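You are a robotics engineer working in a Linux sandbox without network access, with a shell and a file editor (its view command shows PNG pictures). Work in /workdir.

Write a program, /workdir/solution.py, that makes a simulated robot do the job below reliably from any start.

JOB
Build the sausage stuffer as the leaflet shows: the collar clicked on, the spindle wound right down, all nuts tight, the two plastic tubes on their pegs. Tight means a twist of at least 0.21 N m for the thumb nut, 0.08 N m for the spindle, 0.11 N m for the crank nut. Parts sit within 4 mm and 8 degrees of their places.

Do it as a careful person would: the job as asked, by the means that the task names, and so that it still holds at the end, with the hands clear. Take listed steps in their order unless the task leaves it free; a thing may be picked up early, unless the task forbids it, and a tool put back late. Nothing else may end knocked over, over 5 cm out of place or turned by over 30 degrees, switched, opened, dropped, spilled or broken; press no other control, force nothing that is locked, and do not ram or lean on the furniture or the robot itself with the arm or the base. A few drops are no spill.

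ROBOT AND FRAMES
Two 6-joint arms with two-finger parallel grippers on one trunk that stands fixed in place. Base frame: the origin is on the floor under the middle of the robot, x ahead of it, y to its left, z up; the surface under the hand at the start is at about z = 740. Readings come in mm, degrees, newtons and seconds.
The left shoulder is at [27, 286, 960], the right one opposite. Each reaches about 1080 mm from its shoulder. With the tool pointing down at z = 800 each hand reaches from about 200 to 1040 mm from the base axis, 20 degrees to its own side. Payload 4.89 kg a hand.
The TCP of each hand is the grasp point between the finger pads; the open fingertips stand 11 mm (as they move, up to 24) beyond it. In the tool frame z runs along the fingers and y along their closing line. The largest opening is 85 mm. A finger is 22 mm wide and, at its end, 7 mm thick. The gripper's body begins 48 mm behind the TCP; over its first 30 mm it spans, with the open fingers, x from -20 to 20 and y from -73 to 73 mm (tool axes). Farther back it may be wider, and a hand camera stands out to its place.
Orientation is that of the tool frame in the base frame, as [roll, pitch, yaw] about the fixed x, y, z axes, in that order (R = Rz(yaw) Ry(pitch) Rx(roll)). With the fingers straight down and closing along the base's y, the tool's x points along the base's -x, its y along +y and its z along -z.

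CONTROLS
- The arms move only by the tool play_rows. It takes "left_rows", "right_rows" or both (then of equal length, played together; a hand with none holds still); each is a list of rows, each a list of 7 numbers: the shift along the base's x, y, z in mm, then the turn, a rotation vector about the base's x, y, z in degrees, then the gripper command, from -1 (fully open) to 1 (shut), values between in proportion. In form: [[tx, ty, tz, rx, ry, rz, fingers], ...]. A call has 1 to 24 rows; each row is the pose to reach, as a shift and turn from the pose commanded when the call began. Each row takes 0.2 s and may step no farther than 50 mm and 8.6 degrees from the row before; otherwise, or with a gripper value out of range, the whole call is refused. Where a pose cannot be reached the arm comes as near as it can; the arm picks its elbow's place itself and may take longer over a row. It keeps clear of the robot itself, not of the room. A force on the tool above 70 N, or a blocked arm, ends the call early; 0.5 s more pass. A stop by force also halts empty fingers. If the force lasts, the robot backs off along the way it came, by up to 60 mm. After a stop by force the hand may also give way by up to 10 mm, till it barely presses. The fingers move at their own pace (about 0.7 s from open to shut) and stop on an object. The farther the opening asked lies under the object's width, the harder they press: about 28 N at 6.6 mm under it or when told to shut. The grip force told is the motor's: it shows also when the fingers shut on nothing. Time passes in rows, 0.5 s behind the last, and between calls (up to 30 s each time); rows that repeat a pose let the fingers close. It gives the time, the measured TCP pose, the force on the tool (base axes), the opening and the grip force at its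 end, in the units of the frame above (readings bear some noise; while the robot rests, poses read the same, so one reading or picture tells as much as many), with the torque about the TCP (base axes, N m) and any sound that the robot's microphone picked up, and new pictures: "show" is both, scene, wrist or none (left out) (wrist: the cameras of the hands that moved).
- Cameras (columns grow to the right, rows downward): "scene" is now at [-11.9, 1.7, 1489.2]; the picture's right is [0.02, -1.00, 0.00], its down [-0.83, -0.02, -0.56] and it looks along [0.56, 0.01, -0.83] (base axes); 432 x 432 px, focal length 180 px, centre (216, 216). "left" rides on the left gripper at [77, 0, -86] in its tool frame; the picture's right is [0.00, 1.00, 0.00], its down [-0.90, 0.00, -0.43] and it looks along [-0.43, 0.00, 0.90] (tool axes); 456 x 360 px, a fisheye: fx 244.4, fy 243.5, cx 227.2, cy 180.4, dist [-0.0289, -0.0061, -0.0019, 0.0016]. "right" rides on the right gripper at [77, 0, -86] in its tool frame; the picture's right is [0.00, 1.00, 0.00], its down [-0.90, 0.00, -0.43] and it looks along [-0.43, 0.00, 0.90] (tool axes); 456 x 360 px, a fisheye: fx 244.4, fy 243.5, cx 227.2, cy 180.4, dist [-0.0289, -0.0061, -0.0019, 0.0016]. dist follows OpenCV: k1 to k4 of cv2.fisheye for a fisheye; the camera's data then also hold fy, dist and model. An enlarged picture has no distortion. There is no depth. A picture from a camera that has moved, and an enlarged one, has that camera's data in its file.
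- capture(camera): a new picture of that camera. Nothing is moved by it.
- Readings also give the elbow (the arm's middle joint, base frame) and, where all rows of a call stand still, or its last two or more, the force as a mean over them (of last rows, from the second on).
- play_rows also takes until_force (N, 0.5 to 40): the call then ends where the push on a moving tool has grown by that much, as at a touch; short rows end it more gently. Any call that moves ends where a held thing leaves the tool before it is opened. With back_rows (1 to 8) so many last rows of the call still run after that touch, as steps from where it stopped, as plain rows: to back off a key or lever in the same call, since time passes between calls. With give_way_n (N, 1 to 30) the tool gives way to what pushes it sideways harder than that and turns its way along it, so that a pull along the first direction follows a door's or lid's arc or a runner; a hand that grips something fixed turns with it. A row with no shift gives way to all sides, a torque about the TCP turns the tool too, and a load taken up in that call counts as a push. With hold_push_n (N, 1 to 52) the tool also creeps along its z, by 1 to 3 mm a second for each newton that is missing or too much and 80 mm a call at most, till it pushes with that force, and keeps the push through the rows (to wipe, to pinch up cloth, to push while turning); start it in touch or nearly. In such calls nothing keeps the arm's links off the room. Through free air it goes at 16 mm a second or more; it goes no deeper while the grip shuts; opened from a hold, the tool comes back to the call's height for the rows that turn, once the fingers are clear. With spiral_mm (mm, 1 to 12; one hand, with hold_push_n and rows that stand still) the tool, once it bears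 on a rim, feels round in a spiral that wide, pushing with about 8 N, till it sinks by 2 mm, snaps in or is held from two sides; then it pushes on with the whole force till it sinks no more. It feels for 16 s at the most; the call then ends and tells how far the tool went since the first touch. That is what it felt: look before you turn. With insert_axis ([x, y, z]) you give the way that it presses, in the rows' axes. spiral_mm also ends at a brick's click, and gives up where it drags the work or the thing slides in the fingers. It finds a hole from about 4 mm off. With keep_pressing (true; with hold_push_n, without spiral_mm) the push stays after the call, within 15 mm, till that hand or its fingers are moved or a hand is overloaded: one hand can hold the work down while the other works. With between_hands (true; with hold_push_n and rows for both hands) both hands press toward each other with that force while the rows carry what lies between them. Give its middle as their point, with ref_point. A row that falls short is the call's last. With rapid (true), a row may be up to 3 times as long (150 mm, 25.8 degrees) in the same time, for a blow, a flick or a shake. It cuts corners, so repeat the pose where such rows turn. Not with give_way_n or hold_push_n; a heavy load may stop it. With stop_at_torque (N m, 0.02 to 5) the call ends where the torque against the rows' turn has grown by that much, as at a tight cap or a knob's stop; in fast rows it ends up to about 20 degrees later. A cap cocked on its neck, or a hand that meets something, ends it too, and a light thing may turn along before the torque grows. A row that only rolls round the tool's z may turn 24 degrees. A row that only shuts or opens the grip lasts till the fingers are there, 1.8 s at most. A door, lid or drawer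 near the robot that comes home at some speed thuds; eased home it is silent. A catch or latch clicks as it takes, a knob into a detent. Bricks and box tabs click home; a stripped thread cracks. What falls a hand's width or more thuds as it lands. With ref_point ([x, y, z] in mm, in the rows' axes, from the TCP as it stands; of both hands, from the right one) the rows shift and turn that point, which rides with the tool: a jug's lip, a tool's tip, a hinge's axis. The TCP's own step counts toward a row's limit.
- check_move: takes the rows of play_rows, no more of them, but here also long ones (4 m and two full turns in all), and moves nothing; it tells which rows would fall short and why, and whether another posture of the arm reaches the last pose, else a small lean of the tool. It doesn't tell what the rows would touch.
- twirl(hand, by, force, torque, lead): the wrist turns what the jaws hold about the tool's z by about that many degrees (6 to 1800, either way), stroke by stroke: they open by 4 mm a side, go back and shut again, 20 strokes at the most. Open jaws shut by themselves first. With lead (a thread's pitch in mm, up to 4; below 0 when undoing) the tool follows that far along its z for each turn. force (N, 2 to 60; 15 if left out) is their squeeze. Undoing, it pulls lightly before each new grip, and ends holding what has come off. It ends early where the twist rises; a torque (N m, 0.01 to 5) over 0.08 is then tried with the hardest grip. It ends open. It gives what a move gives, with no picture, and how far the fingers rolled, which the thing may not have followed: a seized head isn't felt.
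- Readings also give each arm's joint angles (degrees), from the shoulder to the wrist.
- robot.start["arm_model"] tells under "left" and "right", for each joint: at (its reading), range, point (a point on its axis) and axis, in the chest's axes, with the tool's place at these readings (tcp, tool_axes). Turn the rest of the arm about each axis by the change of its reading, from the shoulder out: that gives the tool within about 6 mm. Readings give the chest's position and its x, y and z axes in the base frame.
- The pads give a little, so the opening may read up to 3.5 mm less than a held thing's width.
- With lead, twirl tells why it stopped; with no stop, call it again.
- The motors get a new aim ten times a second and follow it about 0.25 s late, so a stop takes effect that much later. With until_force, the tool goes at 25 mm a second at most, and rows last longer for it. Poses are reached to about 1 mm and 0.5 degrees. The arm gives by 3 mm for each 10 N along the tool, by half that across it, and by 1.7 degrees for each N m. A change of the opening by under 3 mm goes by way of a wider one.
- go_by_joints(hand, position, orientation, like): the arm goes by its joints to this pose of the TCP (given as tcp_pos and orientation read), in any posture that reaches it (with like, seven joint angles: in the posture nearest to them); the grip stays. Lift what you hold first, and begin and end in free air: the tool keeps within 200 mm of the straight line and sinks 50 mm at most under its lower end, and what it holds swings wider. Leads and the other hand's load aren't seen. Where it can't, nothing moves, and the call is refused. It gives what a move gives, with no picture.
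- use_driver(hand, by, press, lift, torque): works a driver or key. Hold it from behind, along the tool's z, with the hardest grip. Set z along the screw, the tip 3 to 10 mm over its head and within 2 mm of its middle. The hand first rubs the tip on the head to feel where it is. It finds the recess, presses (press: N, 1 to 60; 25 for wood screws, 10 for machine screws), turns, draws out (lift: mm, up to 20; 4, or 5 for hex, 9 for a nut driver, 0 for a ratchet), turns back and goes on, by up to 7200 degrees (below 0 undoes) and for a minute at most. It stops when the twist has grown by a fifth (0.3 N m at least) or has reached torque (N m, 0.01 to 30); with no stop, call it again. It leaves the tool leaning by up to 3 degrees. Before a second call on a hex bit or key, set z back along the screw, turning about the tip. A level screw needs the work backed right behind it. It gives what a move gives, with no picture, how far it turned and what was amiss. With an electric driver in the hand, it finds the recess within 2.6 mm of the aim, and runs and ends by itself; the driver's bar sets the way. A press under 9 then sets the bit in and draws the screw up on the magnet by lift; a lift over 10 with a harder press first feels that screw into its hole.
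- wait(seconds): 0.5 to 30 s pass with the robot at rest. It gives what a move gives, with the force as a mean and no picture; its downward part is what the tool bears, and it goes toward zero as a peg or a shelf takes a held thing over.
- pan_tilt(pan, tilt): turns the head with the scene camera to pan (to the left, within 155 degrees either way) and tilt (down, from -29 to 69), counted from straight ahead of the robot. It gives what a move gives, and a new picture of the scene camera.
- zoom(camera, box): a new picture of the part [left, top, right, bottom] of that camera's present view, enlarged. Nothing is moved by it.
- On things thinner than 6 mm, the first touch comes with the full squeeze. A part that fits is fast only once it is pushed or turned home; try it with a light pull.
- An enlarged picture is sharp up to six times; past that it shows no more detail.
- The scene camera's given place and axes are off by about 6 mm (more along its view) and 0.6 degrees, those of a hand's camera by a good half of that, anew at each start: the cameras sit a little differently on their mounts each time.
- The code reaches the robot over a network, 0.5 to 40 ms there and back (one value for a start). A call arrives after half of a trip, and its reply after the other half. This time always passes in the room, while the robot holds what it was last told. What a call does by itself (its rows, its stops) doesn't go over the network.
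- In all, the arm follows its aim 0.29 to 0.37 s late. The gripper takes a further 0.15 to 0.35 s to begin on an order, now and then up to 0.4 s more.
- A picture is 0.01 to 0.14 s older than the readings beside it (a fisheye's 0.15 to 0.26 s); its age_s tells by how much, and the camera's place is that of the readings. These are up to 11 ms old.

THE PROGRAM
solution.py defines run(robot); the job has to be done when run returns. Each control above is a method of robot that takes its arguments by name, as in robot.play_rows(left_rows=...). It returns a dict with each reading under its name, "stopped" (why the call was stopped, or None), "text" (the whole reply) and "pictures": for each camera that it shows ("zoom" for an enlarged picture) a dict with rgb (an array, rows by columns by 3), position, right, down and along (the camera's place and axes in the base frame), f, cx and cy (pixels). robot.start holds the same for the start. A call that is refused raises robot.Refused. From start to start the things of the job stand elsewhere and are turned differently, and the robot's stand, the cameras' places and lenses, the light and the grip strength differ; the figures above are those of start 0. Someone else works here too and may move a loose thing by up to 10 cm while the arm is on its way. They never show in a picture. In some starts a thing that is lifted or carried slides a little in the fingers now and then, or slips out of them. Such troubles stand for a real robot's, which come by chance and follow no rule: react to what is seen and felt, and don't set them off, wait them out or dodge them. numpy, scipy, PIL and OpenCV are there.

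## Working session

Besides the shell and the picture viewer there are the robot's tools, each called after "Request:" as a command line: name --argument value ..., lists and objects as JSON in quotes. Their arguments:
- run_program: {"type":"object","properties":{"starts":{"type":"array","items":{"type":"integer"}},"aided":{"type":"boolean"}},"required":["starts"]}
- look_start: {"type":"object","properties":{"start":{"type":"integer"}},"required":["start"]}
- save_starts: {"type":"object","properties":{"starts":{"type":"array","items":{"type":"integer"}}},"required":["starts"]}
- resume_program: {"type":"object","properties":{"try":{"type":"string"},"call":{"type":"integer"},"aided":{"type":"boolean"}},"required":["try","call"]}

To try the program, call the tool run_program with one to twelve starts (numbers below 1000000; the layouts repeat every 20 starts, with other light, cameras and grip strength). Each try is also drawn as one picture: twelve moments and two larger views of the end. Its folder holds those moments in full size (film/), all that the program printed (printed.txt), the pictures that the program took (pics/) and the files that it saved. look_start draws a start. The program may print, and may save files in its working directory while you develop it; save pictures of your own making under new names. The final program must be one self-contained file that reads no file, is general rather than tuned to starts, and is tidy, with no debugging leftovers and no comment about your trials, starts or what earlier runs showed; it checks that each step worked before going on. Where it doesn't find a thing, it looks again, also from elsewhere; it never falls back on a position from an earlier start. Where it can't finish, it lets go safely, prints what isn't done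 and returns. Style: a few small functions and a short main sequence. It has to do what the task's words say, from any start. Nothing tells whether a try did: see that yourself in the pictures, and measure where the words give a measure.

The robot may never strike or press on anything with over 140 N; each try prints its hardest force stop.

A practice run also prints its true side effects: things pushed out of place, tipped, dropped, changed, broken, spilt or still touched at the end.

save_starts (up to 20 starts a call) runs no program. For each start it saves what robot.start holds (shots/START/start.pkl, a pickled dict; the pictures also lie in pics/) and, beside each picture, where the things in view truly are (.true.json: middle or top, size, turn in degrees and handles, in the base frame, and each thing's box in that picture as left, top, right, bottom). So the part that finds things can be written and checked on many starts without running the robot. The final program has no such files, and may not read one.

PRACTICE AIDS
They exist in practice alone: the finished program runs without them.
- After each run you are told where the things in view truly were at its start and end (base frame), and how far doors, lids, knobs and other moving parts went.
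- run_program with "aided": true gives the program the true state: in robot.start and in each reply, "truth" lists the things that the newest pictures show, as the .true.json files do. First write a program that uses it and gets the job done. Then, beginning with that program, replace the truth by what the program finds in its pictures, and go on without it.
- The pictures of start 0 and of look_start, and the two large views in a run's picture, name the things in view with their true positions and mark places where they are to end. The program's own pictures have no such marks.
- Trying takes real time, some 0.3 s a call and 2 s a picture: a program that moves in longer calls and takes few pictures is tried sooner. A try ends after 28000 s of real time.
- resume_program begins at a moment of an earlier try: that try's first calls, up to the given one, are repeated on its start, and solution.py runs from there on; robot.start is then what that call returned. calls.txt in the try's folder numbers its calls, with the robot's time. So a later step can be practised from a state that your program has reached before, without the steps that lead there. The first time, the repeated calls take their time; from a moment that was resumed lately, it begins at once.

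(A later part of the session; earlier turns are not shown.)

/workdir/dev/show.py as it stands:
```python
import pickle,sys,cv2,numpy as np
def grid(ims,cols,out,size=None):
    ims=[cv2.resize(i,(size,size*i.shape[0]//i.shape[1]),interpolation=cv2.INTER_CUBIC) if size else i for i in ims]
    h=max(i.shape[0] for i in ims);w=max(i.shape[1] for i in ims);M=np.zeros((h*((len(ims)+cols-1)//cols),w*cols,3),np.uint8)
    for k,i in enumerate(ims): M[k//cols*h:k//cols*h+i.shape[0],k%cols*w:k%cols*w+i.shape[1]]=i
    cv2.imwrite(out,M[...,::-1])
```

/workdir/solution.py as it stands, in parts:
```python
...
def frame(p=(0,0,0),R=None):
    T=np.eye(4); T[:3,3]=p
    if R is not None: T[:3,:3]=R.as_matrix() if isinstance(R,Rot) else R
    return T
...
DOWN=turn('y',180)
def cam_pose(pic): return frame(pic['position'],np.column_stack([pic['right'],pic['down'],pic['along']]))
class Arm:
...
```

View /workdir/v/a.png

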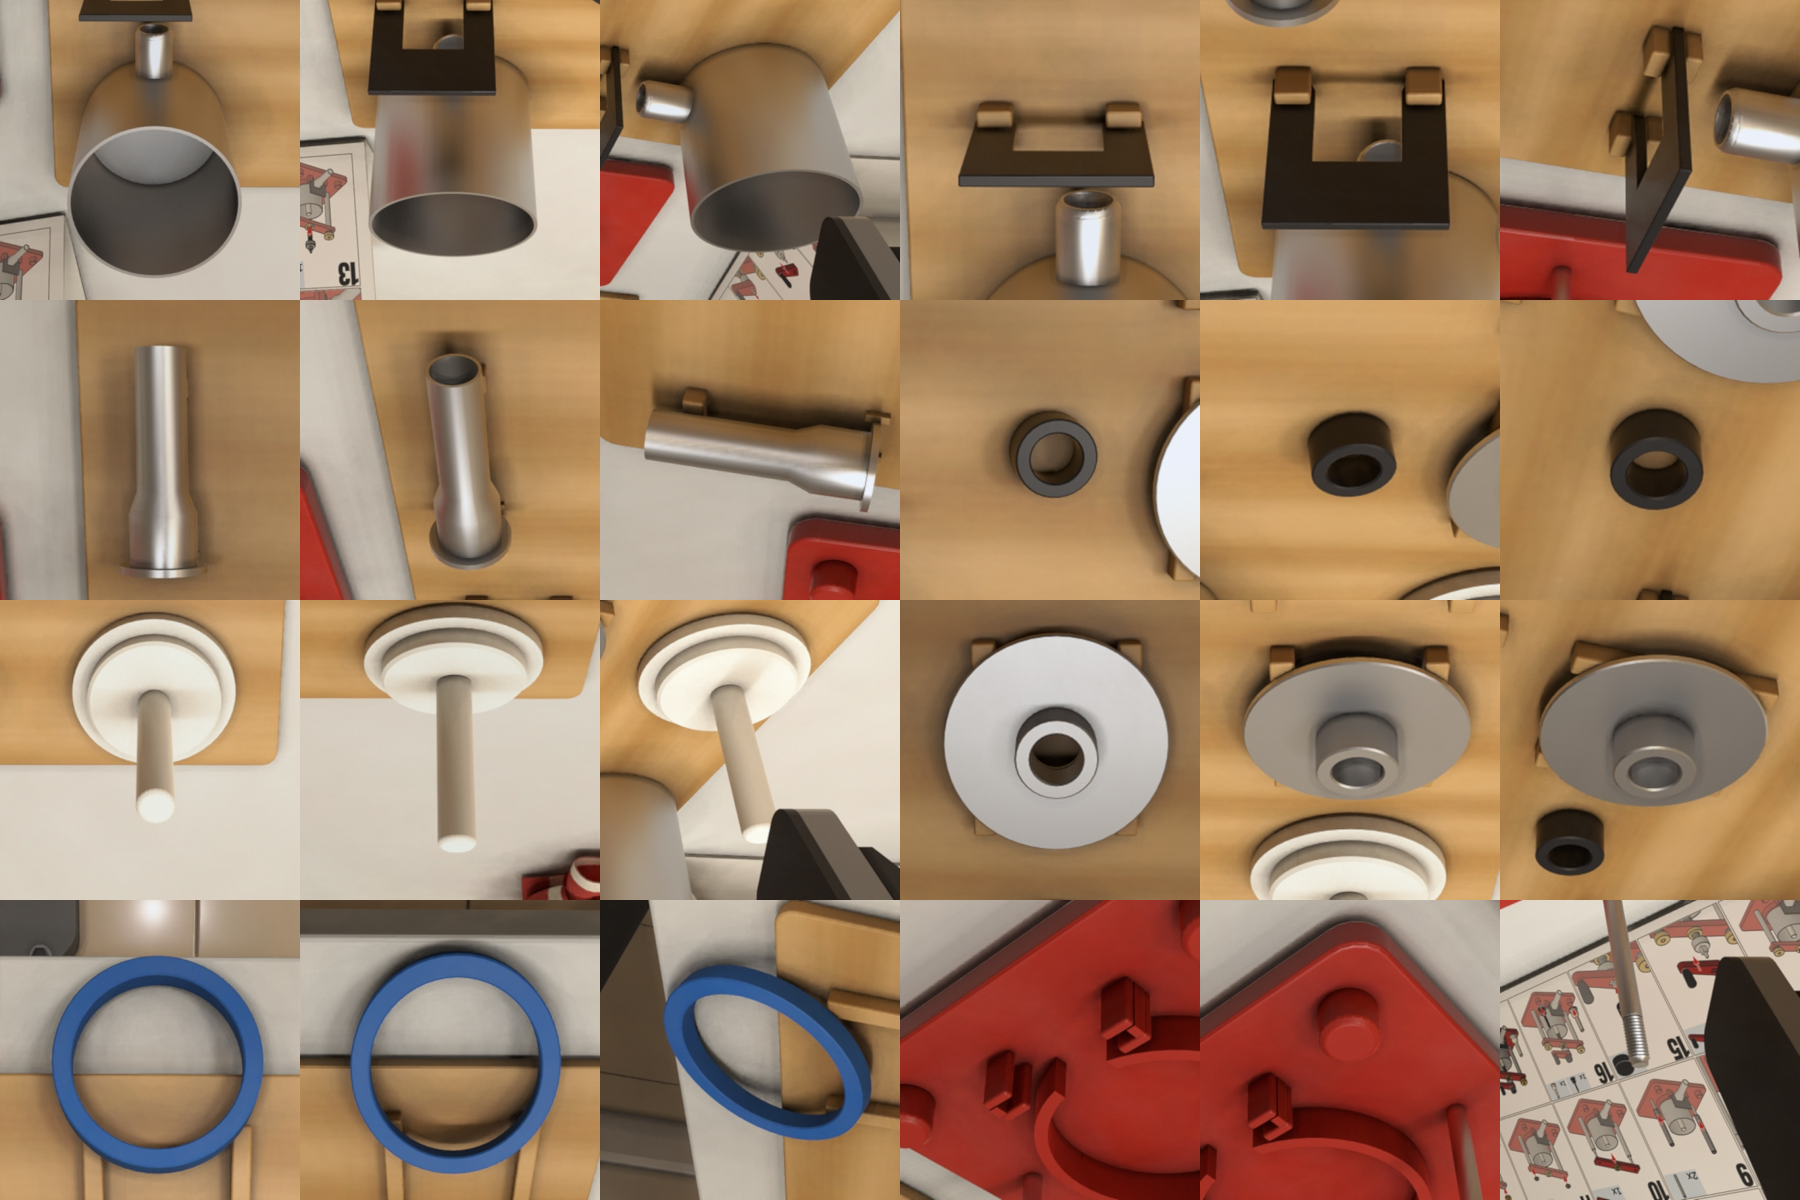

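View /workdir/v/b.png

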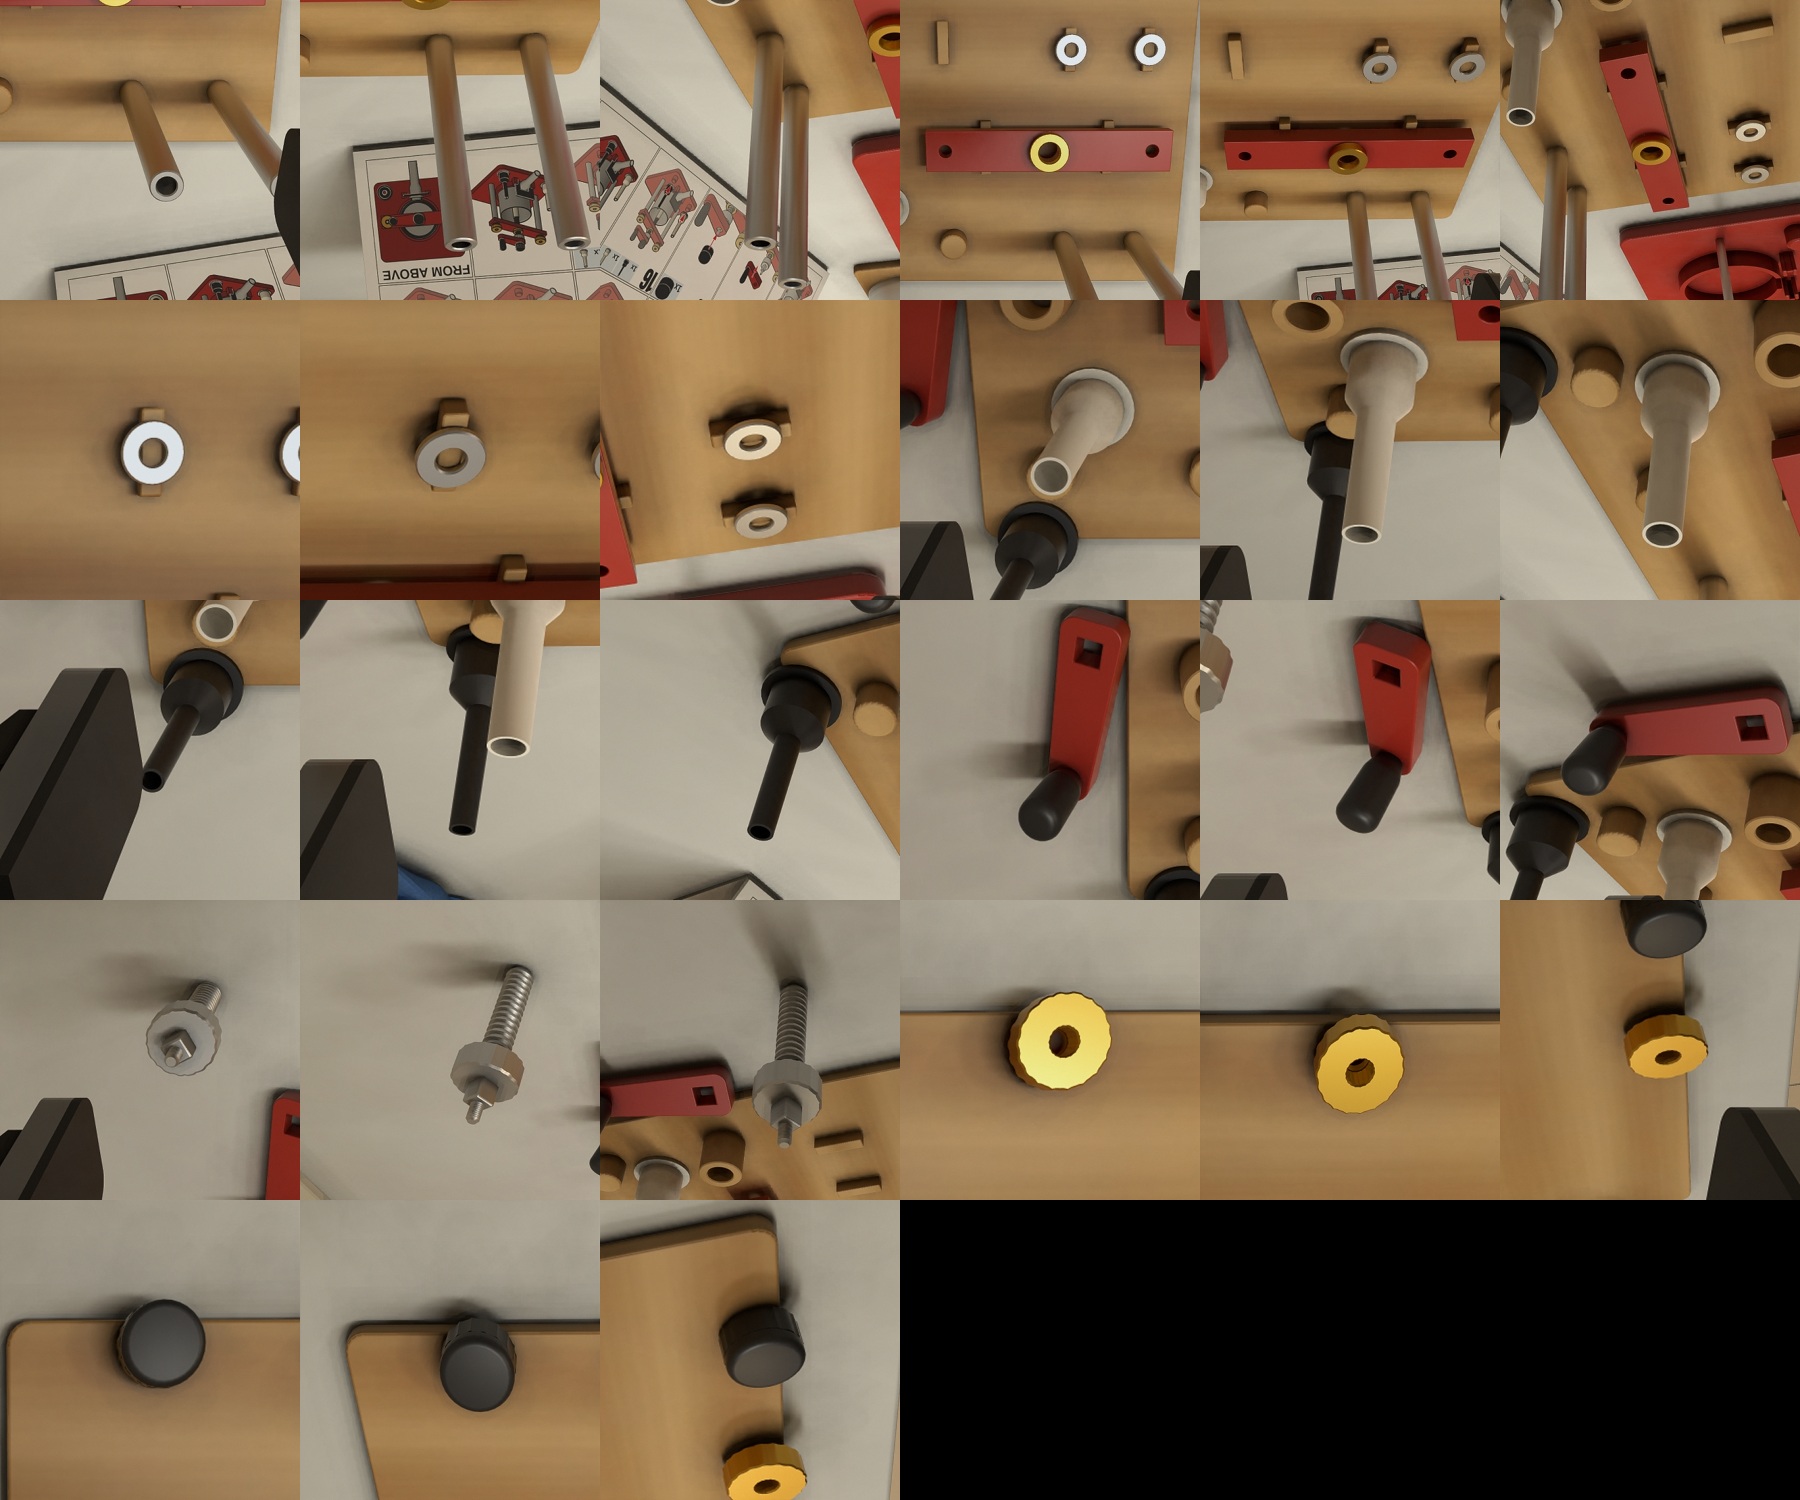

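View /workdir/v/c.png

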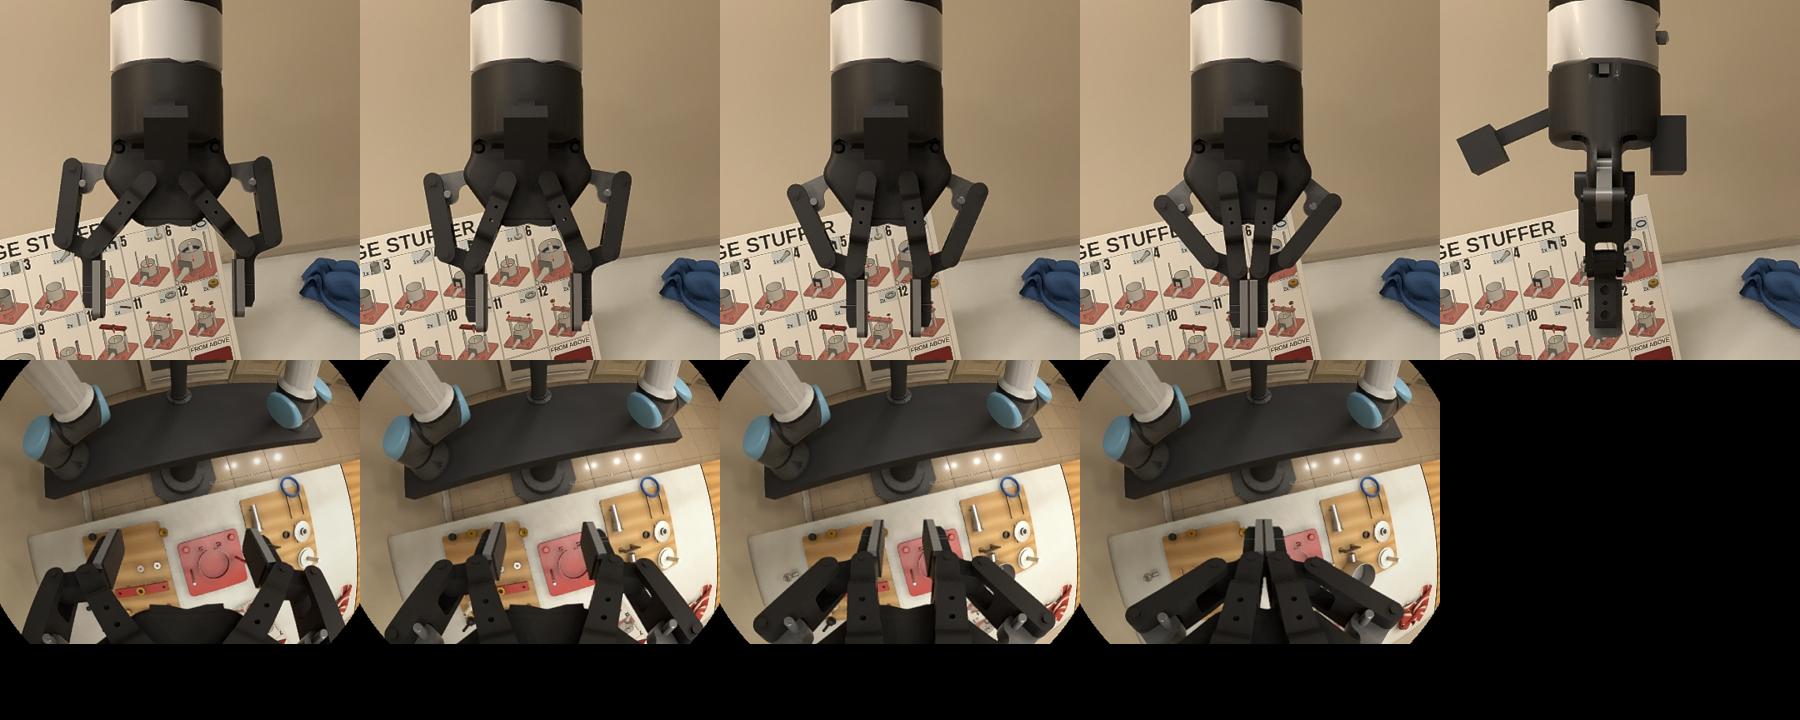

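```bash
cd /workdir
mkdir -p src; cat > src/a_geometry.py <<'EOF'
"""Builds the sausage stuffer of the leaflet.

Every part is known as a small solid model. The head camera finds the parts, the hand cameras
fit the models' edges to measure them on the table, in the fingers and in place, and each
grip and each insertion is chosen for its clearance and checked by touch and by sight.
"""
import itertools

import cv2
import numpy as np
from scipy.spatial.transform import Rotation

inv, norm = np.linalg.inv, np.linalg.norm


# ---------------------------------------------------------------- poses

def shift(x=0.0, y=0.0, z=0.0):
    pose = np.eye(4)
    pose[:3, 3] = x, y, z
    return pose


def pose_of(position, axes):
    pose = shift(*position)
    pose[:3, :3] = axes
    return pose


def turn(order, *degrees):
    angles = degrees if len(order) > 1 else degrees[0]
    return pose_of((0, 0, 0), Rotation.from_euler(order, angles, degrees=True).as_matrix())


def apply(pose, points):
    return np.asarray(points) @ pose[:3, :3].T + pose[:3, 3]


def unit(vectors):
    return vectors / (norm(vectors, axis=-1, keepdims=True) + 1e-12)


def nudged(pose, step):
    """The pose shifted by step[:3] and turned about its origin by the rotation vector step[3:]."""
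    axes = Rotation.from_rotvec(step[3:], degrees=True).as_matrix() @ pose[:3, :3]
    return pose_of(pose[:3, 3] + step[:3], axes)


def step_to(start, end):
    rotation = Rotation.from_matrix(end[:3, :3] @ start[:3, :3].T)
    return np.r_[end[:3, 3] - start[:3, 3], rotation.as_rotvec(degrees=True)]


def angle(a, b):
    return np.degrees(np.arccos(np.clip(unit(np.asarray(a, float)) @ unit(np.asarray(b, float)), -1, 1)))


def heading(vector):
    return np.degrees(np.arctan2(vector[1], vector[0]))


UP = np.array([0.0, 0.0, 1.0])
DOWN = turn("y", 180)


# ---------------------------------------------------------------- solids

def circle(radius, x=0.0, y=0.0, first=0, last=360):
    angles = np.radians(np.linspace(first, last, int(abs(last - first) / 10) + 1))
    return [(x + radius * np.cos(a), y + radius * np.sin(a)) for a in angles]


def oblong(length, width, x=0.0, y=0.0, rounding=0.0):
    corners = enumerate(((1, 1), (-1, 1), (-1, -1), (1, -1)))
    return [point for k, (i, j) in corners
            for point in circle(rounding, x + i * (length / 2 - rounding), y + j * (width / 2 - rounding),
                                90 * k, 90 * k + 90)]


def trace(loop, spacing):
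    """Evenly spaced points round a closed outline, and its direction at each."""
    closed = np.vstack([loop, loop[:1]])
    sides = np.diff(closed, axis=0)
    ends = np.r_[0, np.cumsum(norm(sides, axis=1))]
    count = max(int(ends[-1] / spacing), 8)
    along = (np.arange(count) + 0.5) * ends[-1] / count
    side = np.searchsorted(ends, along) - 1
    return closed[side] + unit(sides[side]) * (along - ends[side])[:, None], unit(sides[side])


def corners(loop):
    before, after = unit(loop - np.roll(loop, 1, 0)), unit(np.roll(loop, -1, 0) - loop)
    return loop[(before * after).sum(1) < 0.9]


def at_height(flat, z):
    return np.column_stack([flat, np.broadcast_to(z, len(flat))])


class Solid:
    """A turned piece (one loop of r, z) or, with a span of z, a flat one (outline and holes in x, y)."""
    GRAIN = 4

    def __init__(self, colour, *loops, span=None, at=np.eye(4), spacing=2.0):
        loops = [np.array(loop, float) for loop in loops]
        self.loops = [loop[norm(loop - np.roll(loop, 1, 0), axis=1) > 1e-6] for loop in loops]
        self.colour, self.span, self.at, self.spacing = colour, span, at, spacing
        low, high = self.loops[0].min(0), self.loops[0].max(0)
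        if span:
            self.box = np.array([[*low, span[0]], [*high, span[1]]])
        else:
            self.box = np.array([[-high[0], -high[0], low[1]], [high[0], high[0], high[1]]])
        self.origin = low - 1
        section = np.zeros(((high - low + 2) * self.GRAIN).astype(int)[::-1], np.uint8)
        cv2.fillPoly(section, [np.rint((loop - self.origin) * self.GRAIN).astype(int) for loop in self.loops], 1)
        self.section = cv2.erode(section, np.ones((5, 5), np.uint8)) > 0
        self.edges, self.tangents, self.skin = self._flat() if span else self._turned()

    def _flat(self):
        edges, tangents, skin = [], [], []
        levels = np.linspace(*self.span, int((self.span[1] - self.span[0]) / self.spacing) + 2)
        for loop in self.loops:
            points, directions = trace(loop, self.spacing)
            edges += [at_height(points, z) for z in self.span]
            tangents += [at_height(directions, 0)] * 2
            skin += [at_height(points, z) for z in levels]
            for z in levels[1:-1]:
                edges.append(at_height(corners(loop), z))
                tangents.append(np.tile(UP, (len(edges[-1]), 1)))
        stride = int(self.spacing * self.GRAIN)
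        face = np.argwhere(self.section[::stride, ::stride])[:, ::-1] * stride / self.GRAIN + self.origin
        return np.vstack(edges), np.vstack(tangents), np.vstack(skin + [at_height(face, z) for z in self.span])

    def _turned(self):
        def ring(r, z):
            angles = np.linspace(0, 2 * np.pi, int(2 * np.pi * r / self.spacing) + 6, endpoint=False)
            return at_height(r * np.column_stack([np.cos(angles), np.sin(angles)]), z)

        points, directions = trace(self.loops[0], self.spacing)
        wall = (np.abs(directions[:, 1]) > 0.3) & (points[:, 0] > 0)
        self.wall = points[wall], directions[wall]
        edges = np.vstack([ring(r, z) for r, z in corners(self.loops[0]) if r > 0])
        return edges, unit(np.cross(UP, edges)), np.vstack([ring(r, z) for r, z in points if r > 0])

    def contour(self, eye):
        """Points and directions of the creases and, on a turned piece, of the outline seen from the eye."""
        points, tangents = [self.edges], [self.tangents]
        if not self.span:
            eye = apply(inv(self.at), eye)
            (r, z), (dr, dz) = self.wall[0].T, self.wall[1].T
            cosine = (r + (eye[2] - z) * dr / dz) / (np.hypot(*eye[:2]) + 1e-9)
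            seen = np.abs(cosine) < 0.95
            for side in (1, -1):
                angles = np.arctan2(eye[1], eye[0]) + side * np.arccos(cosine[seen])
                outward = np.column_stack([np.cos(angles), np.sin(angles)])
                points.append(at_height(outward * r[seen, None], z[seen]))
                tangents.append(at_height(outward * dr[seen, None], dz[seen]))
        return apply(self.at, np.vstack(points)), np.vstack(tangents) @ self.at[:3, :3].T

    def hides(self, points, eye):
        """Which of the points this piece hides from the eye."""
        starts = apply(inv(self.at), points)
        rays = unit(apply(inv(self.at), eye) - starts) + 1e-9
        crossings = (self.box[:, None] + np.array([0.4, -0.4])[:, None, None] - starts) / rays
        near, far = np.maximum(crossings.min(0).max(1), 0.8), crossings.max(0).min(1)
        hit = far > near
        if hit.any():
            fractions = np.linspace(0, 1, int((far - near)[hit].max() / 1.2) + 2)
            along = near[hit, None] + (far - near)[hit, None] * fractions
            x, y, z = starts[hit].T[:, :, None] + along * rays[hit].T[:, :, None]
            u, v = (x, y) if self.span else (np.maximum(np.hypot(x, y), 0.8), z)
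            column = ((u - self.origin[0]) * self.GRAIN + 0.5).astype(int).clip(0, self.section.shape[1] - 1)
            row = ((v - self.origin[1]) * self.GRAIN + 0.5).astype(int).clip(0, self.section.shape[0] - 1)
            hit[hit] = self.section[row, column].any(1)
        return hit


class Model:
    """The shape of a thing, as a list of solids."""

    def __init__(self, *solids):
        self.solids = solids
        self.skin = np.vstack([apply(solid.at, solid.skin) for solid in solids])
        self.colours = np.concatenate([[solid.colour] * len(solid.skin) for solid in solids])
        self.middle = (self.skin.min(0) + self.skin.max(0)) / 2
        self.radius = norm(self.skin - self.middle, axis=1).max()

    def hides(self, pose, points, eye):
        points, eye = apply(inv(pose), points), apply(inv(pose), eye)
        hidden = np.zeros(len(points), bool)
        in_line = norm(np.cross(unit(eye - points), self.middle - points), axis=1) < self.radius + 2
        for solid in self.solids:
            asked = in_line & ~hidden
            if asked.any():
                hidden[asked] = solid.hides(points[asked], eye)
        return hidden

    def contour(self, pose, eye):
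        pieces = [solid.contour(apply(inv(pose), eye)) for solid in self.solids]
        points, tangents = (np.vstack(column) for column in zip(*pieces))
        return apply(pose, points), tangents @ pose[:3, :3].T


def rod(colour, *profile, **options):
    """A turned piece without a bore."""
    return Solid(colour, [(0, profile[0][1]), *profile, (0, profile[-1][1])], **options)


def sleeve(colour, inner, outer, bottom, top, **options):
    return Solid(colour, [(inner, bottom), (outer, bottom), (outer, top), (inner, top)], **options)


def block(colour, length, width, x, y, bottom, top, **options):
    return Solid(colour, oblong(length, width, x, y), span=(bottom, top), **options)
EOF
cat > src/c_vision.py <<'EOF'


# ---------------------------------------------------------------- measuring in pictures

def camera_pose(picture):
    axes = np.column_stack([picture["right"], picture["down"], picture["along"]])
    return pose_of(picture["position"], Rotation.from_matrix(axes).as_matrix())


class View:
    """An undistorted picture with its camera. `screens` are shapes that may stand in its way."""

    def __init__(self, picture, correction=np.eye(4), screens=()):
        self.rgb, self.screens = picture["rgb"], list(screens)
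        self.pose = camera_pose(picture) @ correction
        self.f, self.centre = picture["f"], np.array([picture["cx"], picture["cy"]]) - 0.5
        smooth = cv2.GaussianBlur(np.log(self.rgb.astype(np.float32) + 50), (0, 0), 0.8)
        self.slopes = [cv2.Sobel(smooth, cv2.CV_32F, *order, scale=1 / 8) for order in ((1, 0), (0, 1))]

    @property
    def eye(self):
        return self.pose[:3, 3]

    def project(self, points):
        local = (points - self.eye) @ self.pose[:3, :3]
        return self.centre + self.f * local[..., :2] / np.maximum(local[..., 2:], 1)

    def frames(self, pixels):
        return ((pixels > 3) & (pixels < np.array(self.rgb.shape[1::-1]) - 4)).all(-1)

    def shows(self, points, shapes):
        """Which points lie in the picture and are hidden by none of the (model, pose) shapes."""
        seen = self.frames(self.project(points))
        for model, pose in [*shapes, *self.screens]:
            if seen.any():
                seen[seen] = ~model.hides(pose, points[seen], self.eye)
        return seen

    def normals(self, points, tangents):
        along = unit(self.project(points + 0.1 * tangents) - self.project(points))
        return np.stack([-along[..., 1], along[..., 0]], -1)

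    def edge_strength(self, pixels, normals):
        """How strongly the picture changes across, and not along, lines with these normals."""
        gx, gy = (cv2.remap(slope, pixels.astype(np.float32), None, cv2.INTER_LINEAR) for slope in self.slopes)
        nx, ny = normals[:, None, None, 0], normals[:, None, None, 1]
        return np.maximum(norm(gx * nx + gy * ny, axis=-1) - norm(gy * nx - gx * ny, axis=-1), 0)

    def find_edges(self, points, tangents, reach):
        """For each point: the way that moves it across its edge, the way to the edge found (mm), and its weight."""
        pixels, normals = self.project(points), self.normals(points, tangents)
        local = (points - self.eye) @ self.pose[:3, :3]
        scale = local[:, 2] / self.f
        reach = max(reach / scale.mean(), 1.2)
        offsets = np.arange(-int(2.2 * reach) - 2, int(2.2 * reach) + 3)
        strength = self.edge_strength(pixels[:, None] + offsets[:, None] * normals[:, None], normals)
        before, here, after = strength[:, :-2], strength[:, 1:-1], strength[:, 2:]
        merit = np.where((here > before) & (here >= after), here ** 2 / (here ** 2 + EDGE ** 2), 0)
        best = np.arange(len(points)), (merit * np.exp(-0.5 * (offsets[1:-1] / reach) ** 2)).argmax(1)
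        fraction = 0.5 * (before - after)[best] / np.minimum((before - 2 * here + after)[best], -1e-9)
        gap = offsets[1:-1][best[1]] + fraction.clip(-0.5, 0.5)
        across = at_height(normals, -(normals * local[:, :2]).sum(1) / local[:, 2]) @ self.pose[:3, :3].T
        return across, gap * scale, merit[best] / (1 + (gap / reach) ** 2) ** 2


EDGE = 0.014
FREE = np.array([30, 30, 30, 30, 30, 30.0])
LEVEL = np.array([30, 30, 30, 0.01, 0.01, 30.0])


def visible_contour(model, pose, view, others=(), most=600):
    """The model's edge points that the view shows, in the model's own frame."""
    points, tangents = model.contour(pose, view.eye)
    chosen = np.flatnonzero(view.frames(view.project(points)))
    chosen = chosen[::len(chosen) // (2 * most) + 1]
    chosen = chosen[view.shows(points[chosen], [(model, pose), *others])]
    return apply(inv(pose), points[chosen]), tangents[chosen] @ pose[:3, :3]


def lever(points, across, pivot):
    """How a small shift (mm) and turn about the pivot (degrees) move the points across their edges."""
    return np.hstack([across, np.radians(np.cross(points - pivot, across))])


def fit(model, pose, views, others=(), slack=FREE, reaches=(3, 1.5, 0.8, 0.4), axes=np.eye(3)):
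    """Moves a model onto the edges in the views; `slack` is how far it may stray along and about `axes`.

    Returns its pose and the share of its edges that were found.
    """
    start, support = pose, 0.0
    both = np.kron(np.eye(2), axes)
    stiffness = both @ np.diag(1 / slack ** 2) @ both.T
    for reach in reaches:
        contours = [(view, *visible_contour(model, pose, view, others)) for view in views]
        contours = [contour for contour in contours if len(contour[1]) > 8]
        for _ in range(3 if contours else 0):
            matrix, pull, weights = stiffness.copy(), stiffness @ step_to(pose, start), []
            for view, points, tangents in contours:
                points = apply(pose, points)
                across, gap, weight = view.find_edges(points, tangents @ pose[:3, :3].T, reach)
                rows = lever(points, across, pose[:3, 3])
                matrix += rows.T * weight @ rows / reach ** 2
                pull += rows.T @ (weight * gap) / reach ** 2
                weights.append(weight)
            pose = nudged(pose, np.linalg.solve(matrix + 0.02 * np.eye(6) / reach ** 2, pull))
            support = np.concatenate(weights).mean()
    return pose, support


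def calibrate(model, pose, views, slack=LEVEL):
    """Fits a thing's pose together with the error of the camera's mount, which is returned with it."""
    given, correction, start = [view.pose for view in views], np.eye(4), pose
    stiffness = np.diag(1 / np.r_[slack, 5, 5, 5, 1, 1, 1] ** 2)
    for reach in (6, 4, 2, 1, 0.5):
        contours = [visible_contour(model, pose, view) for view in views]
        for _ in range(4):
            matrix, pull = stiffness.copy(), stiffness @ np.r_[step_to(pose, start), step_to(correction, np.eye(4))]
            for view, own, (points, tangents) in zip(views, given, contours):
                points = apply(pose, points)
                across, gap, weight = view.find_edges(points, tangents @ pose[:3, :3].T, reach)
                mount = -lever(apply(inv(own), points), across @ own[:3, :3], correction[:3, 3])
                rows = np.hstack([lever(points, across, pose[:3, 3]), mount])
                matrix += rows.T * weight @ rows / reach ** 2
                pull += rows.T @ (weight * gap) / reach ** 2
            step = np.linalg.solve(matrix, pull)
            pose, correction = nudged(pose, step[:6]), nudged(correction, step[6:])
            for view, own in zip(views, given):
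                view.pose = own @ correction
    return pose, correction
EOF
cat > src/b_parts.py <<'EOF'


# ---------------------------------------------------------------- the things of the job

TABLE = 740.0
DECK = 12.0
SIDES = (1, -1)


def tube(colour, radius):
    return Model(Solid(colour, [(11, 0), (17.5, 0), (17.5, 3), (13, 3), (13, 24), (radius, 34), (radius, 85),
                                (radius - 1.3, 85), (radius - 1.3, 34), (11, 23)]))


def guide(side):
    return [(x, side * y) for x, y in ((-65.5, 23), (-65.5, 35), (-53.5, 35), (-53.5, 23), (-57, 23), (-57, 30.5),
                                       (-62, 30.5), (-62, 23))]


BASE = Model(
    Solid("red", oblong(184, 196, rounding=12), span=(0, DECK), spacing=4),
    Solid("red", circle(51, first=-163, last=163) + circle(46, first=163, last=-163), span=(DECK, DECK + 12)),
    *(Solid("red", guide(side), span=(DECK, DECK + 20)) for side in SIDES),
    *(rod("red", (10, DECK), (10, DECK + 14), at=shift(-67, 75 * side)) for side in SIDES),
    *(rod("steel", (4, DECK), (4, 169), (2.8, 171), at=shift(0, 75 * side)) for side in SIDES))
EOF
cat > dev/tools.py <<'EOF'
import pickle,sys,time,glob
sys.path.insert(0,'/workdir/dev')
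from show import grid
np.set_printoptions(precision=2,suppress=True,linewidth=170)
def overlay(view,shapes,scale=2,others=(),col=(0,255,0),crop=None):
    im=cv2.resize(view.rgb,None,fx=scale,fy=scale,interpolation=cv2.INTER_CUBIC)
    allp=[]
    for m,p in shapes:
        pts,_=visible_contour(m,p,view,[s for s in [*shapes,*others] if s[1] is not p],most=3000)
        px=(view.project(apply(p,pts))+.5)*scale-.5; allp.append(px)
        for u,v in px: cv2.circle(im,(int(round(u*8)),int(round(v*8))),6,col,-1,cv2.LINE_AA,3)
    if crop and len(np.vstack(allp)):
        a=np.vstack(allp); c=(a.min(0)+a.max(0))/2; h=int((a.max(0)-a.min(0)).max()/2*crop)+4
        im=cv2.getRectSubPix(im,(2*h,2*h),(float(c[0]),float(c[1])))
    return im
def ortho(view,T,w,h,res=4,step=10):
    """picture of the plane z=0 of frame T; x to the right, y up; grid ticks"""
    xs=np.arange(w[0],w[1],1/res); ys=np.arange(h[1],h[0],-1/res); X,Y=np.meshgrid(xs,ys)
    px=view.project(apply(T,np.stack([X,Y,0*X],-1))).astype(np.float32)
    im=cv2.remap(view.rgb,px,None,cv2.INTER_CUBIC).copy()
    for x in range(int(np.ceil(w[0]/step))*step,int(w[1]),step):
        u=int((x-w[0])*res); cv2.putText(im,str(x),(u-8,10),0,.33,(255,255,255),1,cv2.LINE_AA)
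        for y in range(int(np.ceil(h[0]/step))*step,int(h[1]),step):
            v=int((h[1]-y)*res); cv2.drawMarker(im,(u,v),(0,255,255),cv2.MARKER_CROSS,3)
            cv2.putText(im,str(y),(0,v+3),0,.33,(255,255,255),1,cv2.LINE_AA)
    return im
def PP(T): return f"{T[:3,3]} rpy {Rotation.from_matrix(T[:3,:3]).as_euler('xyz',degrees=True)}"
EOF
cat > py.sh <<'EOF'
#!/bin/bash
# run stdin with all of src + dev tools in scope
cd /workdir; cat src/*.py dev/tools.py - > /tmp/_run_$$.py; python3 /tmp/_run_$$.py "$@"
EOF
chmod +x py.sh; ./py.sh <<'EOF'
V=pickle.load(open('runs/008_start2/views.pkl','rb'))
res={}
for h in ('left','right'):
    vs=[View(p) for p in V if p['hand']==h]
    t=time.time()
    pose,c=calibrate(BASE,shift(501,-27,740)@turn('z',1),vs)
    print(h,PP(pose),'corr',step_to(np.eye(4),c),fit(BASE,pose,vs,slack=LEVEL,reaches=(.5,))[1],time.time()-t)
    res[h]=(pose,c)
    if h=='left': grid([overlay(v,[(BASE,pose)]) for v in vs[0:6:2]]+[ortho(vs[0],pose@shift(z=z),(-100,14),(-10,104),8) for z in (12,26,32)],3,'v/a.png',560)
pickle.dump(res,open('dev/cal2.pkl','wb'))
EOF
```

```text
left [500.98 -25.96 746.2 ] rpy [ 0.   -0.01  1.26] corr [-2.39 -5.42 -1.48 -0.6   0.16 -0.14] 0.4094012080320027 3.01833438873291
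right [500.79 -25.67 746.71] rpy [-0.01 -0.01  1.33] corr [ -3.07  -0.97 -10.73  -0.58  -0.1    0.09] 0.44818098693570513 2.5487263202667236
```

View /workdir/v/a.png

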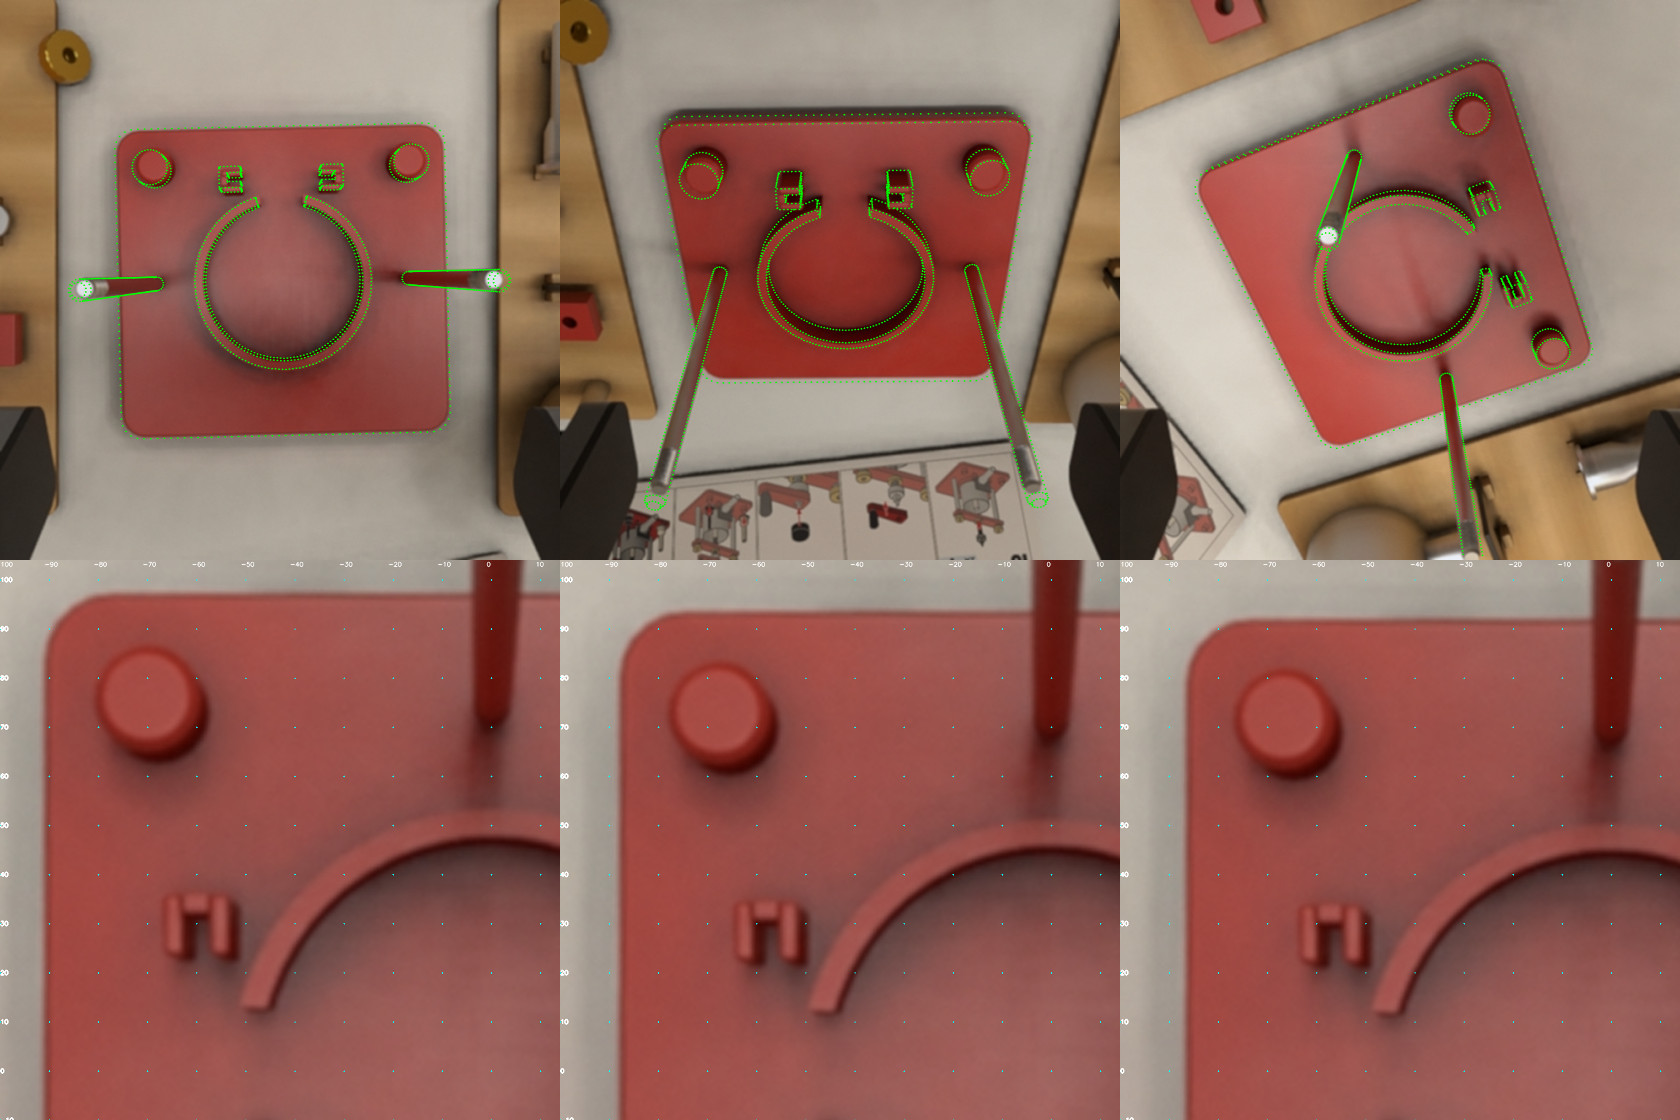

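```bash
cd /workdir; cat >> dev/tools.py <<'EOF'
from scipy.spatial import cKDTree
def shapefit(build,prm,groups,reaches=(3,2,1.2,.7,.5,.4),fixed=(),cams=None,focal=False,verbose=True):
    """groups: list of dict(pose,views,slack,others). cams: {name: correction} refined if given (view.hand, view.given)"""
    prm=dict(prm); keys=[k for k in prm if k not in fixed]; p0=dict(prm)
    for g in groups: g['start']=g['pose']
    names=list(cams) if cams else []; fs={n:0. for n in names}
    n=len(keys)+6*len(groups)+7*len(names)
    for reach in reaches:
      for it in range(2):
        m=build(**prm); ms=[build(**{**prm,k:prm[k]+.1}) for k in keys]
        H=np.zeros((n,n)); b=np.zeros(n); W=[]
        for i,k in enumerate(keys): H[i,i]+=1/2**2; b[i]+=(p0[k]-prm[k])/2**2
        for gi,g in enumerate(groups):
            o=len(keys)+6*gi; S=np.diag(1/np.array(g.get('slack',FREE),float)**2); H[o:o+6,o:o+6]+=S; b[o:o+6]+=S@step_to(g['pose'],g['start'])
            T=g['pose']
            for v in g['views']:
                pts,tan=visible_contour(m,T,v,g.get('others',()),most=3000)
                if len(pts)<8: continue
                pts=apply(T,pts); tan=tan@T[:3,:3].T
                ac,gap,w=v.find_edges(pts,tan,reach); J=np.zeros((len(pts),n)); W.append(w)
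                for i,mm in enumerate(ms):
                    q,qt=mm.contour(T,v.eye)
                    _,j=cKDTree(np.hstack([q,5*qt])).query(np.hstack([pts,5*tan])); d=q[j]-pts
                    mt=unit(qt[j]+tan); d=d-mt*(d*mt).sum(1,keepdims=True)
                    J[:,i]=np.clip((d*ac).sum(1)/.1,-2,2)*(norm(d,axis=1)<.4)
                J[:,o:o+6]=lever(pts,ac,T[:3,3])
                if cams:
                    c=len(keys)+6*len(groups)+7*names.index(v.hand)
                    J[:,c:c+6]=-lever(apply(inv(v.given),pts),ac@v.given[:3,:3],cams[v.hand][:3,3])
                    if focal: J[:,c+6]=.01*(apply(inv(v.pose),pts)[:,:2]*(ac@v.pose[:3,:3])[:,:2]).sum(1)
                H+=J.T*w@J/reach**2; b+=J.T@(w*gap)/reach**2
        st=np.linalg.solve(H+1e-2*np.eye(n),b)
        for i,k in enumerate(keys): prm[k]+=st[i]
        for gi,g in enumerate(groups): g['pose']=nudged(g['pose'],st[len(keys)+6*gi:][:6])
        for ci,nm in enumerate(names):
            s=st[len(keys)+6*len(groups)+7*ci:][:7]; cams[nm]=nudged(cams[nm],s[:6]); fs[nm]+=s[6]
            for g in groups:
                for v in g['views']:
                    if v.hand==nm: v.pose=v.given@cams[nm]; v.f*=1+.01*s[6]
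    if verbose:
        sd=np.sqrt(np.diag(np.linalg.inv(H+1e-2*np.eye(n))))
        print(' '.join(f'{k}={prm[k]:.2f}'+('?' if sd[i]>.15 else '') for i,k in enumerate(keys)),'support %.2f'%np.concatenate(W).mean())
        for g in groups: print('  ',PP(g['pose']))
        for nm in names: print('  ',nm,step_to(np.eye(4),cams[nm]),'f%%: %.2f'%fs[nm])
    return prm,build(**prm)
def mkview(p,cams=None):
    v=View(p,cams[p['hand']] if cams else np.eye(4)); v.given=camera_pose(p); v.hand=p['hand']; v.tag=p.get('tag'); return v
EOF
./py.sh <<'EOF'
V=pickle.load(open('runs/008_start2/views.pkl','rb'))+[p for p in pickle.load(open('runs/009_start2/views.pkl','rb')) if p['tag']=='base']
cams={k:v[1] for k,v in pickle.load(open('dev/cal2.pkl','rb')).items()}
def build(L,W,rd,D,ro,ri,rz,gap,g0,g1,g2,g3,y0,y1,y2,gz,px,py,pr,pz,ry,rr,rt,tr,ch,z0):
    G=lambda s:[(x,s*y) for x,y in ((g0,y0),(g0,y2),(g3,y2),(g3,y0),(g2,y0),(g2,y1),(g1,y1),(g1,y0))]
    return Model(Solid("red", oblong(L,W, rounding=rd), span=(z0, D), spacing=4),
    Solid("red", circle(ro, first=-gap, last=gap) + circle(ri, first=gap-1.5, last=1.5-gap), span=(D, rz)),
    *(Solid("red", G(s), span=(D,gz)) for s in SIDES),
    *(rod("red", (pr, D), (pr, pz), at=shift(px, py * s)) for s in SIDES),
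    *(rod("steel", (rr, D), (rr, rt-ch), (tr, rt), at=shift(0, ry * s)) for s in SIDES))
prm=dict(L=183,W=195,rd=12,D=15,ro=50.5,ri=45.5,rz=30,gap=165,g0=-65,g1=-61.5,g2=-56,g3=-52,y0=23,y1=31,y2=35,gz=36,px=-68,py=74,pr=10.5,pz=30,ry=75,rr=4,rt=171,tr=3,ch=1.5,z0=0)
for focal in (False,True):
    g=dict(pose=shift(501,-26,740)@turn('z',1.3),views=[mkview(p,cams) for p in V],slack=[30,30,.001,.001,.001,30])
    prm,m=shapefit(build,prm,[g],cams=cams,focal=focal,fixed=('z0',))
    if not focal: pickle.dump(cams,open('dev/cams2.pkl','wb'))
vs=g['views']
grid([overlay(v,[(m,g['pose'])]) for v in vs[2:4]+vs[6:7]+vs[-3:]],3,'v/a.png',560)
EOF
```

```text
L=184.17 W=196.48 rd=13.98 D=14.96 ro=51.51 ri=46.34 rz=31.01 gap=166.10 g0=-64.53 g1=-60.66 g2=-55.10 g3=-51.67 y0=22.19 y1=30.97 y2=34.03 gz=35.07 px=-68.51 py=73.58 pr=10.61 pz=29.82 ry=74.58 rr=3.87 rt=171.10 tr=2.94 ch=1.37 support 0.68
   [500.89 -25.78 740.  ] rpy [0.   0.   1.26]
   left [-2.21 -4.31 -2.25 -0.42  0.13 -0.19] f%: 0.00
   right [ -2.93   0.53 -11.54  -0.36  -0.13   0.12] f%: 0.00
L=185.27 W=197.64 rd=14.16 D=14.93 ro=51.80 ri=46.61 rz=31.03 gap=166.10 g0=-64.88 g1=-61.01 g2=-55.43 g3=-51.96 y0=22.31 y1=31.15 y2=34.22 gz=35.15 px=-68.89 py=73.98 pr=10.66 pz=29.88 ry=74.96 rr=3.89 rt=171.57 tr=2.96 ch=1.44 support 0.68
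   [500.88 -25.77 740.  ] rpy [0.   0.   1.26]
   left [-2.18 -4.41 -1.75 -0.43  0.13 -0.19] f%: -0.72
   right [ -2.94   0.44 -11.68  -0.37  -0.13   0.12] f%: -0.54
```

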